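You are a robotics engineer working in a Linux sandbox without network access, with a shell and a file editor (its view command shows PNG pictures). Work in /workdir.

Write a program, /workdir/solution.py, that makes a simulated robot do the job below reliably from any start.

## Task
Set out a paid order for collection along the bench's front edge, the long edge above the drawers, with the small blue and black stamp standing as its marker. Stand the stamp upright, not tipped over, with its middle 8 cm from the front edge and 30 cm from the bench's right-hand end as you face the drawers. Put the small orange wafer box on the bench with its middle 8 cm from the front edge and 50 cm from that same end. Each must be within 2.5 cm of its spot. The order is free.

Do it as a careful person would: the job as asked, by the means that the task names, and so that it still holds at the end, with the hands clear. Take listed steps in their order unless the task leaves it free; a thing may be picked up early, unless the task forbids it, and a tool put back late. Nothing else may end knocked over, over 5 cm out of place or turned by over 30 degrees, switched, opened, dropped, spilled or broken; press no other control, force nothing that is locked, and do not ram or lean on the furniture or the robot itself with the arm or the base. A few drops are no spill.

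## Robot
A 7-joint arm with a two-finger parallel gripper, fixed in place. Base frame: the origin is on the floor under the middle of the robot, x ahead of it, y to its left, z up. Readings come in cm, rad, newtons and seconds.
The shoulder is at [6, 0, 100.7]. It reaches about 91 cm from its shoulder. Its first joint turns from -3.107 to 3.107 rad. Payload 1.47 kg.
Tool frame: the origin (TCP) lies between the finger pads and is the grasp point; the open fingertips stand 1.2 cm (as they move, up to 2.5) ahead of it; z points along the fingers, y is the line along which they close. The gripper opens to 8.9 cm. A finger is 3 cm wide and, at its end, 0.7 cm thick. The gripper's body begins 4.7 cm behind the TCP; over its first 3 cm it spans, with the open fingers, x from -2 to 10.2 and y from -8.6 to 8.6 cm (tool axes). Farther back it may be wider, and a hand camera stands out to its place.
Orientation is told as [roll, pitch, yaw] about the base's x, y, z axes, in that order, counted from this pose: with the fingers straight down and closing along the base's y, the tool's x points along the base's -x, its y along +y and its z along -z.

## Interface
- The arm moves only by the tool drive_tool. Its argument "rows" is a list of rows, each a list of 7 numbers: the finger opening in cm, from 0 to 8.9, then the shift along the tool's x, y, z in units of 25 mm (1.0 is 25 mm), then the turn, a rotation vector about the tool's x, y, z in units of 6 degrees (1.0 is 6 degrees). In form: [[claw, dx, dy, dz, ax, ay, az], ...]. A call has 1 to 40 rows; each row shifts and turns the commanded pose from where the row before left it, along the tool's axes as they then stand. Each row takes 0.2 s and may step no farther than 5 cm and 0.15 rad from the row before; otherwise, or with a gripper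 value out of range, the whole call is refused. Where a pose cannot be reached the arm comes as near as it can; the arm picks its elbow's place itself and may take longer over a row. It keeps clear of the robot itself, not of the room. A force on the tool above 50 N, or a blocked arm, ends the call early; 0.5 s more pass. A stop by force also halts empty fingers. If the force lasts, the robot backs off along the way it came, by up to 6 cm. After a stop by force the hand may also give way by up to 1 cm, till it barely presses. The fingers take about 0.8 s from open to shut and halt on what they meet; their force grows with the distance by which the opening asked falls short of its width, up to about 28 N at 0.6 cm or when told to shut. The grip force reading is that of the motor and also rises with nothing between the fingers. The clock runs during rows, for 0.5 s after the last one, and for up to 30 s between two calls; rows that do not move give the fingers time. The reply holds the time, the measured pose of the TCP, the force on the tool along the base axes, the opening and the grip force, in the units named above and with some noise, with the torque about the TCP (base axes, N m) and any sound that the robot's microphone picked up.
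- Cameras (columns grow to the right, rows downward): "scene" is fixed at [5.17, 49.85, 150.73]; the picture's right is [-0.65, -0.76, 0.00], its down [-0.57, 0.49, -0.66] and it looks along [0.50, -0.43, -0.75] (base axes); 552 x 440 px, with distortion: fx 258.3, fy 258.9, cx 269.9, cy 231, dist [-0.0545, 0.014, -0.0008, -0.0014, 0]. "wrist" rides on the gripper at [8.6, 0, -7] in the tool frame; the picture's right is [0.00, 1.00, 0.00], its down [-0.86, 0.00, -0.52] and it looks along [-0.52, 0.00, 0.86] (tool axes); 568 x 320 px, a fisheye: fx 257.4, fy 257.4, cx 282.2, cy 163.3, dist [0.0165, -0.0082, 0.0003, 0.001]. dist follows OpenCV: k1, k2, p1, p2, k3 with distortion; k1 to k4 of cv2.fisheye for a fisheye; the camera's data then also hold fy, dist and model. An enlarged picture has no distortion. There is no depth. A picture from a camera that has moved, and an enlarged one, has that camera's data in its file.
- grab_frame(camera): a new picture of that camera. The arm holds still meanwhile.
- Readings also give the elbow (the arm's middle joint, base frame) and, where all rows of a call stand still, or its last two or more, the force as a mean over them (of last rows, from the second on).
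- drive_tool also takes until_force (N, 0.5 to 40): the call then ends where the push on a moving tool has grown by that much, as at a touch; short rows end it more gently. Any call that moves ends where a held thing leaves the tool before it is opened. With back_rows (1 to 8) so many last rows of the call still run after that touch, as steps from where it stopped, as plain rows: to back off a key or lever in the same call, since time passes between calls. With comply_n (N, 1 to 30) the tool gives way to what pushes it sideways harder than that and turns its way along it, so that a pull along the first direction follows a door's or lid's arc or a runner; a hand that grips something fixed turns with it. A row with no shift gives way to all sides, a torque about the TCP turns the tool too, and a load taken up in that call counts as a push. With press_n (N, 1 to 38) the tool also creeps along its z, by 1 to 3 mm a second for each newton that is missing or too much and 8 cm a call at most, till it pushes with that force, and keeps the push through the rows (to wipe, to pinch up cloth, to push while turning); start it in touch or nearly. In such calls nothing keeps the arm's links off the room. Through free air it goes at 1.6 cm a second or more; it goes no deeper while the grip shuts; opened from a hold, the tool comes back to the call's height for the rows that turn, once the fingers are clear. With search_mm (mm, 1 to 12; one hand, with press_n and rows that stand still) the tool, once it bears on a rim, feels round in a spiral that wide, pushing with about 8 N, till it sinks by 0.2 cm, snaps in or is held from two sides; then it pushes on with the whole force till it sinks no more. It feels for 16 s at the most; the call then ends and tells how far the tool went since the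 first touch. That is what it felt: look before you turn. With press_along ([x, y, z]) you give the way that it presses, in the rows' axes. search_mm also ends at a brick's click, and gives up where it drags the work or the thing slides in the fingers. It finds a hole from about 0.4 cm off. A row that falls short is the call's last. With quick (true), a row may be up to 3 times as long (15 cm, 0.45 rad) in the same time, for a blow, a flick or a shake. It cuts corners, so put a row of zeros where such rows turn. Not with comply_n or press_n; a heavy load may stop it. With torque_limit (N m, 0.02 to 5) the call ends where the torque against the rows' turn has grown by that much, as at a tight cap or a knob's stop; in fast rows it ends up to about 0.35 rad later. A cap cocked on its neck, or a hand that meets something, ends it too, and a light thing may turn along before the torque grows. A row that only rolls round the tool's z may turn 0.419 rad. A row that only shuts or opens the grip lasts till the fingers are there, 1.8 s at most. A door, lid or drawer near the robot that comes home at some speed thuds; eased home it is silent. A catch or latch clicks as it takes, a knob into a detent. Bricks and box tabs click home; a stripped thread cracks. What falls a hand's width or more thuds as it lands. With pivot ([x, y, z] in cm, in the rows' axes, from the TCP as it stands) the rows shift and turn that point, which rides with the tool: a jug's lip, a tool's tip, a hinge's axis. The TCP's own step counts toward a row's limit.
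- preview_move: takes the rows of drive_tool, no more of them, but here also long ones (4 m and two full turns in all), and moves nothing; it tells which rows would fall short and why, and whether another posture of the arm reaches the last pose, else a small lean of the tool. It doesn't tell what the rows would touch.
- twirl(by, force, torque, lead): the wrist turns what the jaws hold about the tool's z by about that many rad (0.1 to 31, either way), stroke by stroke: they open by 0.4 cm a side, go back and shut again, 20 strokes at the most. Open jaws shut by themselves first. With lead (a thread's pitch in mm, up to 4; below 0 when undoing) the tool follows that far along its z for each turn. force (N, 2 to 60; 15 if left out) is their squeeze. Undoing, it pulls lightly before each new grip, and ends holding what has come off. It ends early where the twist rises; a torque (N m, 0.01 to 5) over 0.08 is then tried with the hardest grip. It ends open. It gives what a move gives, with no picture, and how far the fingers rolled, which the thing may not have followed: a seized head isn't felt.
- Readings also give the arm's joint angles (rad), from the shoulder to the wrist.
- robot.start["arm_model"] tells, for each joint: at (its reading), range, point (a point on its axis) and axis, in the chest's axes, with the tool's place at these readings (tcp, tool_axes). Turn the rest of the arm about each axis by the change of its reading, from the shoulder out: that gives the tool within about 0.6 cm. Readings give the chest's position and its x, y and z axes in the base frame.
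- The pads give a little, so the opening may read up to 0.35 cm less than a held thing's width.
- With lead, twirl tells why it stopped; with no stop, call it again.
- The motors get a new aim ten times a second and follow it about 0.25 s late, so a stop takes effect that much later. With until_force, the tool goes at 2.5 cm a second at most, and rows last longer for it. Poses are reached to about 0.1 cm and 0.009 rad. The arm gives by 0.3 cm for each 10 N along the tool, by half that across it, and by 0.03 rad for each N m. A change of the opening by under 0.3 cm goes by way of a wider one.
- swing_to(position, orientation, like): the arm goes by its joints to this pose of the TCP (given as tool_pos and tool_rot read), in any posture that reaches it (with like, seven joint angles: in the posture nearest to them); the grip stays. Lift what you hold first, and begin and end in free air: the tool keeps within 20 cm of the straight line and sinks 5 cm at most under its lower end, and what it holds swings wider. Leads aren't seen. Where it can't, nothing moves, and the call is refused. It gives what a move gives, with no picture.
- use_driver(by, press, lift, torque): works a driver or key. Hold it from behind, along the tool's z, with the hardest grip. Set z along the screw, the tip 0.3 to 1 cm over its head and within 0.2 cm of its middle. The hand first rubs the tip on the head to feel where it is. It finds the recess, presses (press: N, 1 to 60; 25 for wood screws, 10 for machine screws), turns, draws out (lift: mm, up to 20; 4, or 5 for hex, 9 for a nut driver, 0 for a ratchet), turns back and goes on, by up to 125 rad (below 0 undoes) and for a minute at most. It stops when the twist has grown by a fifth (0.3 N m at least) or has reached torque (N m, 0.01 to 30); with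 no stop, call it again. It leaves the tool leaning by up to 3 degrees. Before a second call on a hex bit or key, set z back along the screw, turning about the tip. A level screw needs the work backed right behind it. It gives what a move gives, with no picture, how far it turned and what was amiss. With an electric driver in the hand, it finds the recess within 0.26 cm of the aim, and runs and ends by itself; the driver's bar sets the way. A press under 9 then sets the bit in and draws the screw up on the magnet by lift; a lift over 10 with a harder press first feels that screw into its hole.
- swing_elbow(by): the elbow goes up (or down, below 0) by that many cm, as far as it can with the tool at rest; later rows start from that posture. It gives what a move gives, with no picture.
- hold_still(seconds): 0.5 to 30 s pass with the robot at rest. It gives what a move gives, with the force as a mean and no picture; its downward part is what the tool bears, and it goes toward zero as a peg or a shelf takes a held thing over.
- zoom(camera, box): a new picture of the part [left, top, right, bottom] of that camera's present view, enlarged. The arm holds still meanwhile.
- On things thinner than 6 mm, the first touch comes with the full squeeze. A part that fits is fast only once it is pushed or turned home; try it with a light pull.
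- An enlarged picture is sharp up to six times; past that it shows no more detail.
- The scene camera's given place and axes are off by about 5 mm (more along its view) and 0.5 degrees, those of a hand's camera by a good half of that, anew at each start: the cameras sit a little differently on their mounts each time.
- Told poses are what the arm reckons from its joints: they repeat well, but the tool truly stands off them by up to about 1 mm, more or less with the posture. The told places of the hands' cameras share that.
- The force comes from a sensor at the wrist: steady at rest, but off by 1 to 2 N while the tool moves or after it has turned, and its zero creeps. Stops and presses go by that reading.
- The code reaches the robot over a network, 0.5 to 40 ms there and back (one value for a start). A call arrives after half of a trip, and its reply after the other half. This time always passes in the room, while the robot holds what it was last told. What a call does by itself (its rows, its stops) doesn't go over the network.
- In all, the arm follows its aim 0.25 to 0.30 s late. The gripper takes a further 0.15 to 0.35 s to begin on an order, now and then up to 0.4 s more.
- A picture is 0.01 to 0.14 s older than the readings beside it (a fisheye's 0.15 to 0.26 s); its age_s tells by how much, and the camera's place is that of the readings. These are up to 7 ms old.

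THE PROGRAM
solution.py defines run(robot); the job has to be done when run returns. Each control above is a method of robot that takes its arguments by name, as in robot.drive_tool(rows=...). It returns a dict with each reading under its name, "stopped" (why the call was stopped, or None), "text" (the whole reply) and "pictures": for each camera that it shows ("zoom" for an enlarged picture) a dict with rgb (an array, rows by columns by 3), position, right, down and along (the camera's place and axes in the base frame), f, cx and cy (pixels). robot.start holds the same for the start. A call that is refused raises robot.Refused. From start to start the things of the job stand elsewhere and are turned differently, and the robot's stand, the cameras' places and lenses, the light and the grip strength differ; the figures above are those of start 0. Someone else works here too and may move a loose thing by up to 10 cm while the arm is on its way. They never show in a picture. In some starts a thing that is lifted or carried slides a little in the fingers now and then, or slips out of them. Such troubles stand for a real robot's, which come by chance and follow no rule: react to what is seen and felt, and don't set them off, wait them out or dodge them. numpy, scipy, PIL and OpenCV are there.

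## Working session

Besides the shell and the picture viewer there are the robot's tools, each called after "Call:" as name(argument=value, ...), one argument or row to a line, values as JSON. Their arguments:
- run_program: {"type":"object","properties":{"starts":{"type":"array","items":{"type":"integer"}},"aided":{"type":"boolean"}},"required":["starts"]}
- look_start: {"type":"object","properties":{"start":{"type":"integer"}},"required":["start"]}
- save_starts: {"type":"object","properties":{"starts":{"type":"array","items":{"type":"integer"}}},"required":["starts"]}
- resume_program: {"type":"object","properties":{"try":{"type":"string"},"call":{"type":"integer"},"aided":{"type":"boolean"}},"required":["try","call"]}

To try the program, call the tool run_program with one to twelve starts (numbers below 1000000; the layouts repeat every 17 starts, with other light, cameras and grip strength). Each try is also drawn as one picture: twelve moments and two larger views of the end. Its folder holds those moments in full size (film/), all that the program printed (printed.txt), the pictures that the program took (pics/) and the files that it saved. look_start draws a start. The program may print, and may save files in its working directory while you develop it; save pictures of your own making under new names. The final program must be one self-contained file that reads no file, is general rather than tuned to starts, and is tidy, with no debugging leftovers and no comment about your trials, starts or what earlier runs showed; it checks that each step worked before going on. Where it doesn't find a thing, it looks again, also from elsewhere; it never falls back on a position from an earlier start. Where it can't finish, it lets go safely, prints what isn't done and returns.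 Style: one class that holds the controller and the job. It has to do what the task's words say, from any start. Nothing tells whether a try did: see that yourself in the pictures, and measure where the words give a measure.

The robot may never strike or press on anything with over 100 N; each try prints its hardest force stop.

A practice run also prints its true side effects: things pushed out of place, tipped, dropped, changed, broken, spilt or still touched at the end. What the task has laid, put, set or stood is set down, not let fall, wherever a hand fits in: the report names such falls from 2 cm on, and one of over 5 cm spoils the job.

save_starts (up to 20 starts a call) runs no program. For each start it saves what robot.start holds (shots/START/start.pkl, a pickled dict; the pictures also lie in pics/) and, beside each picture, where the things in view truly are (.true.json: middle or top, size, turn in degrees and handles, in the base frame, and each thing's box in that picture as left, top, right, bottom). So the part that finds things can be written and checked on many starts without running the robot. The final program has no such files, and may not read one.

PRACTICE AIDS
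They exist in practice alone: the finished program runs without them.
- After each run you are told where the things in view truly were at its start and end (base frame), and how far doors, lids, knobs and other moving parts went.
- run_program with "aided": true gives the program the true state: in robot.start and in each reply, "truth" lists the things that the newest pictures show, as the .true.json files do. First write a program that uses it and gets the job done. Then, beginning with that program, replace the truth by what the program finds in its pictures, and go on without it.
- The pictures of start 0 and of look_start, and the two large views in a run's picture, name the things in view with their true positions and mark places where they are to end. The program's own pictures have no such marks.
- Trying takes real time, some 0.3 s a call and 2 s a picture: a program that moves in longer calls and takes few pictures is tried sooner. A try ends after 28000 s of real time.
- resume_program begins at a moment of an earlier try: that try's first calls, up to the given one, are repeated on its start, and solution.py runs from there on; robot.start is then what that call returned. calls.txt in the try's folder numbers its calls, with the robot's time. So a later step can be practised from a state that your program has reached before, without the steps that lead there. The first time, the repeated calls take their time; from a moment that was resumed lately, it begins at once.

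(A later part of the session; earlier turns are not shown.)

View /workdir/dev/m1.png

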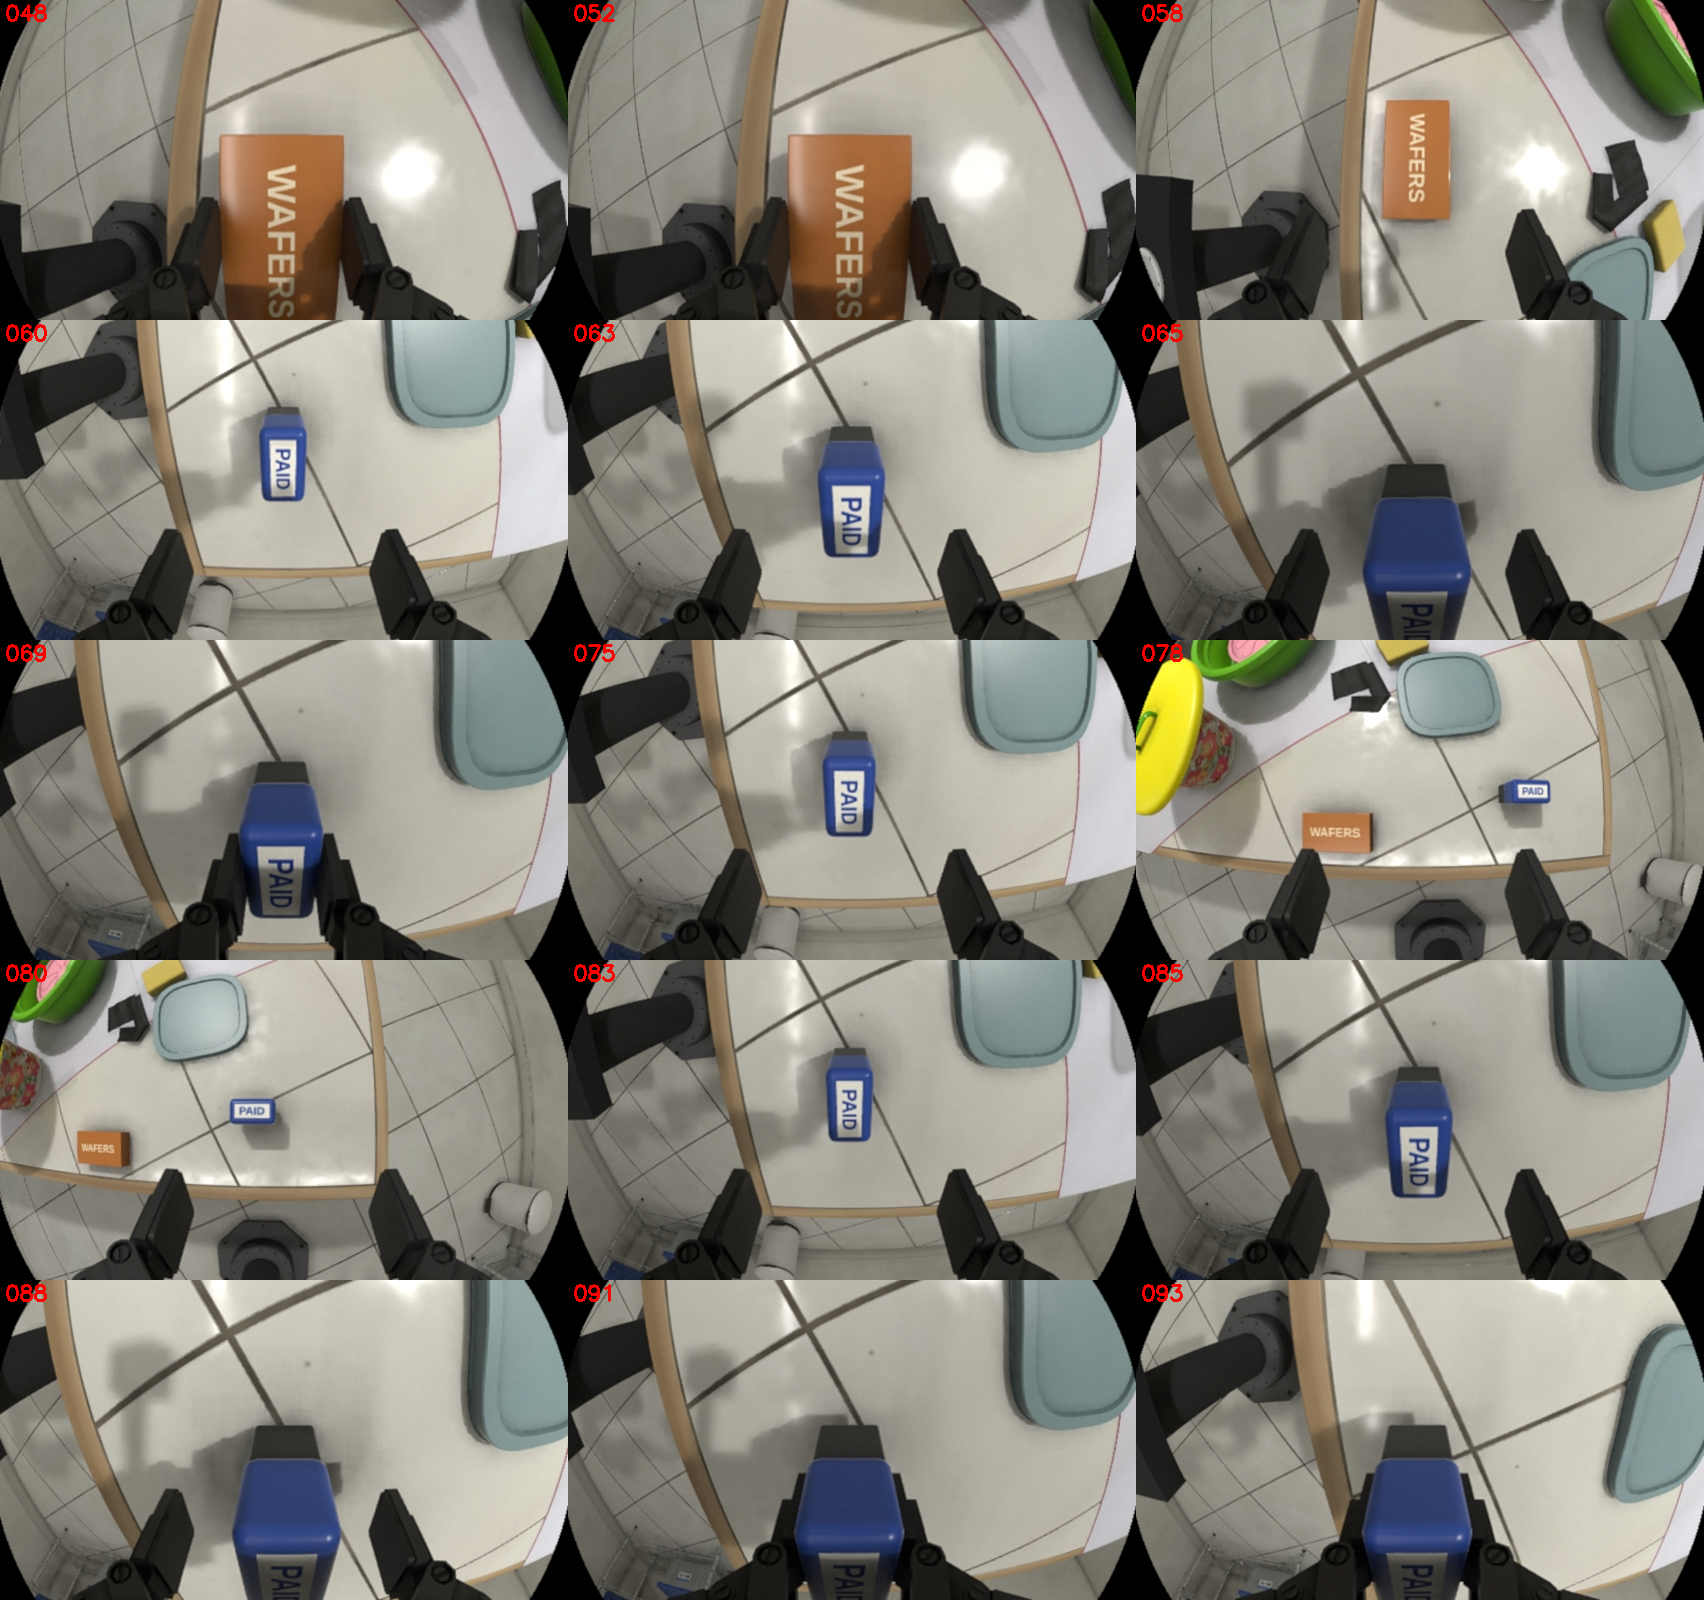

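View /workdir/dev/m2.png

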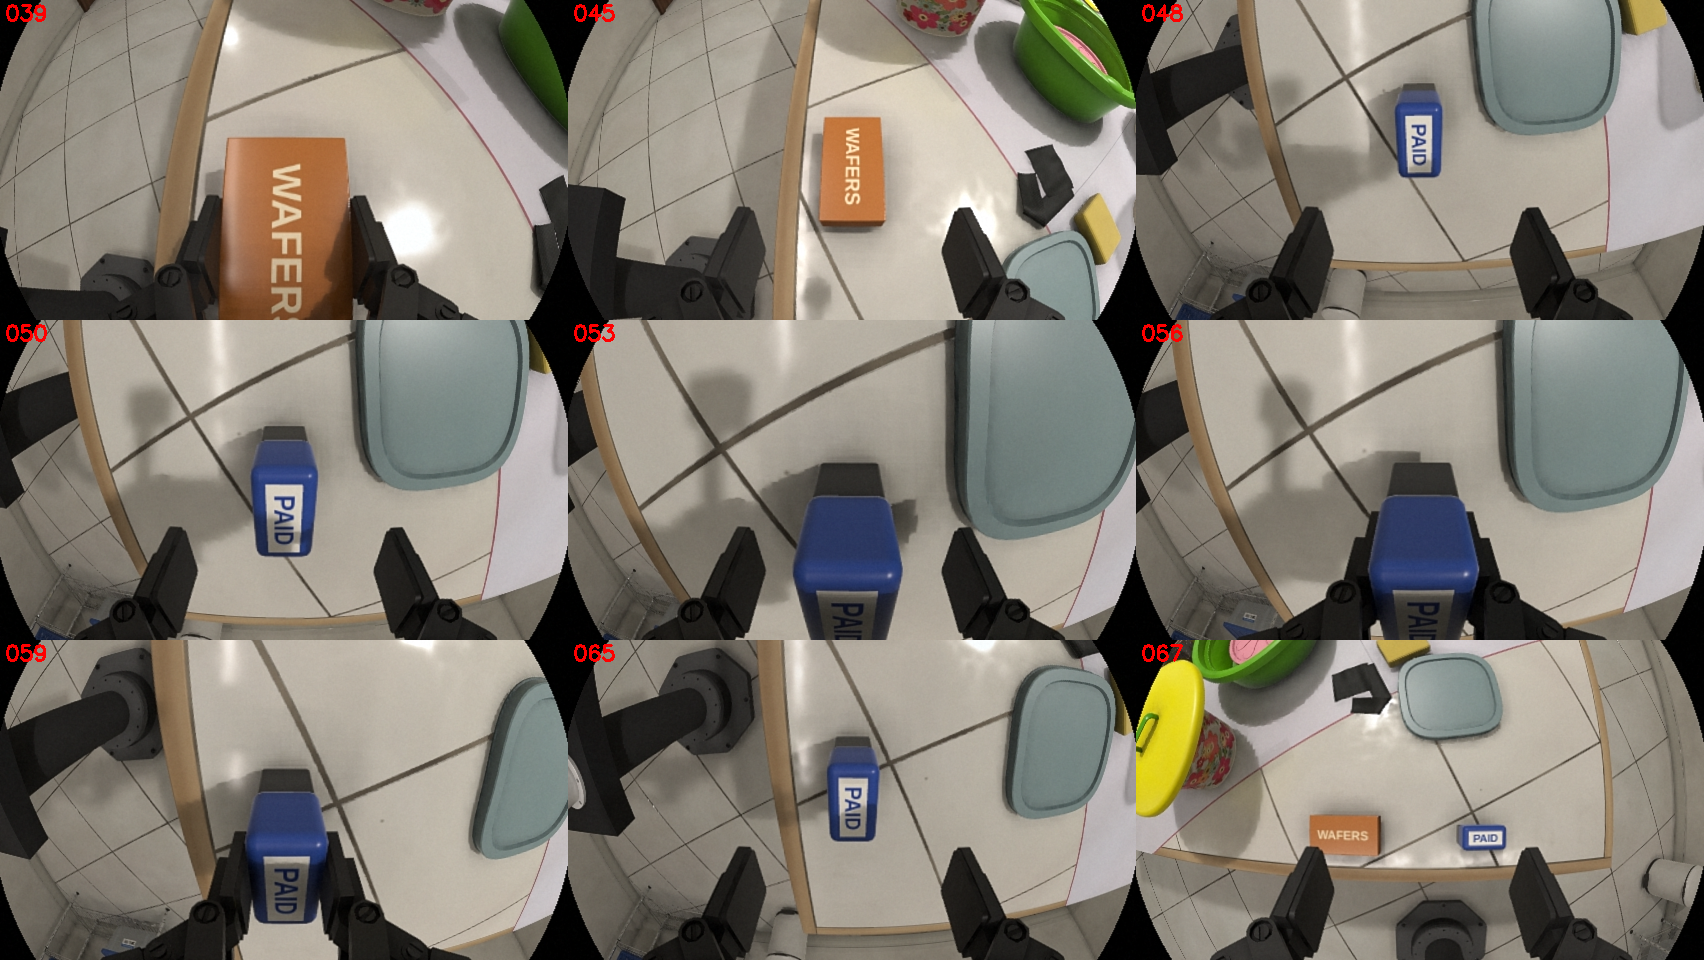

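View /workdir/dev/m.png

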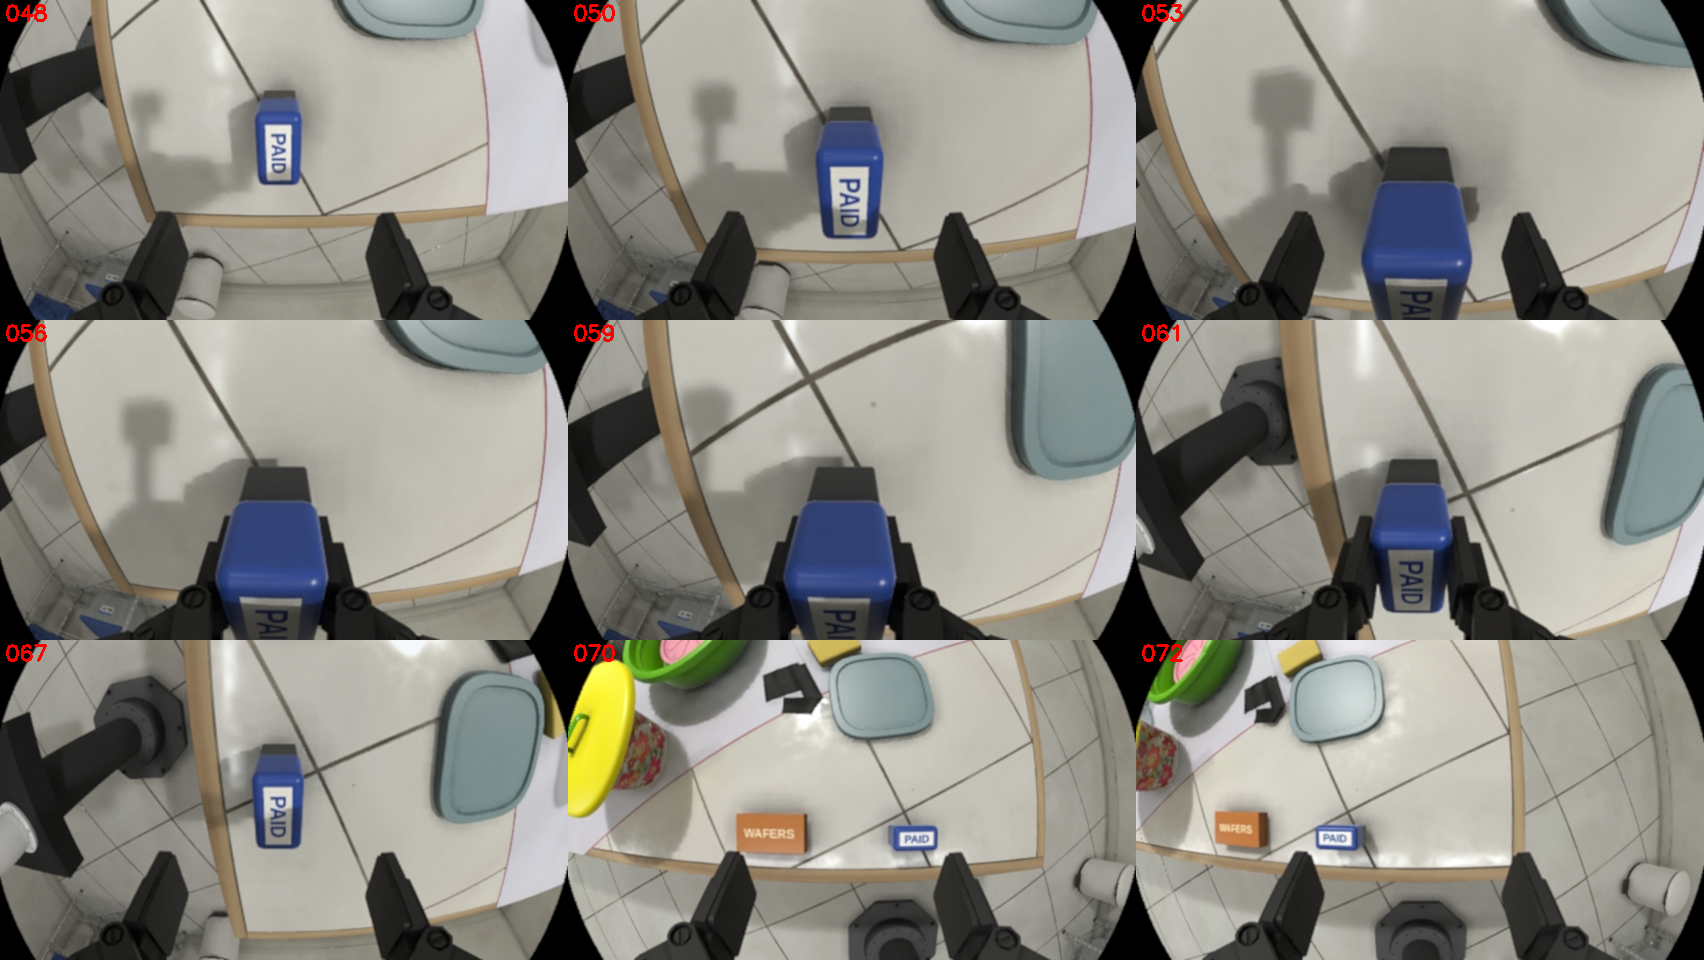

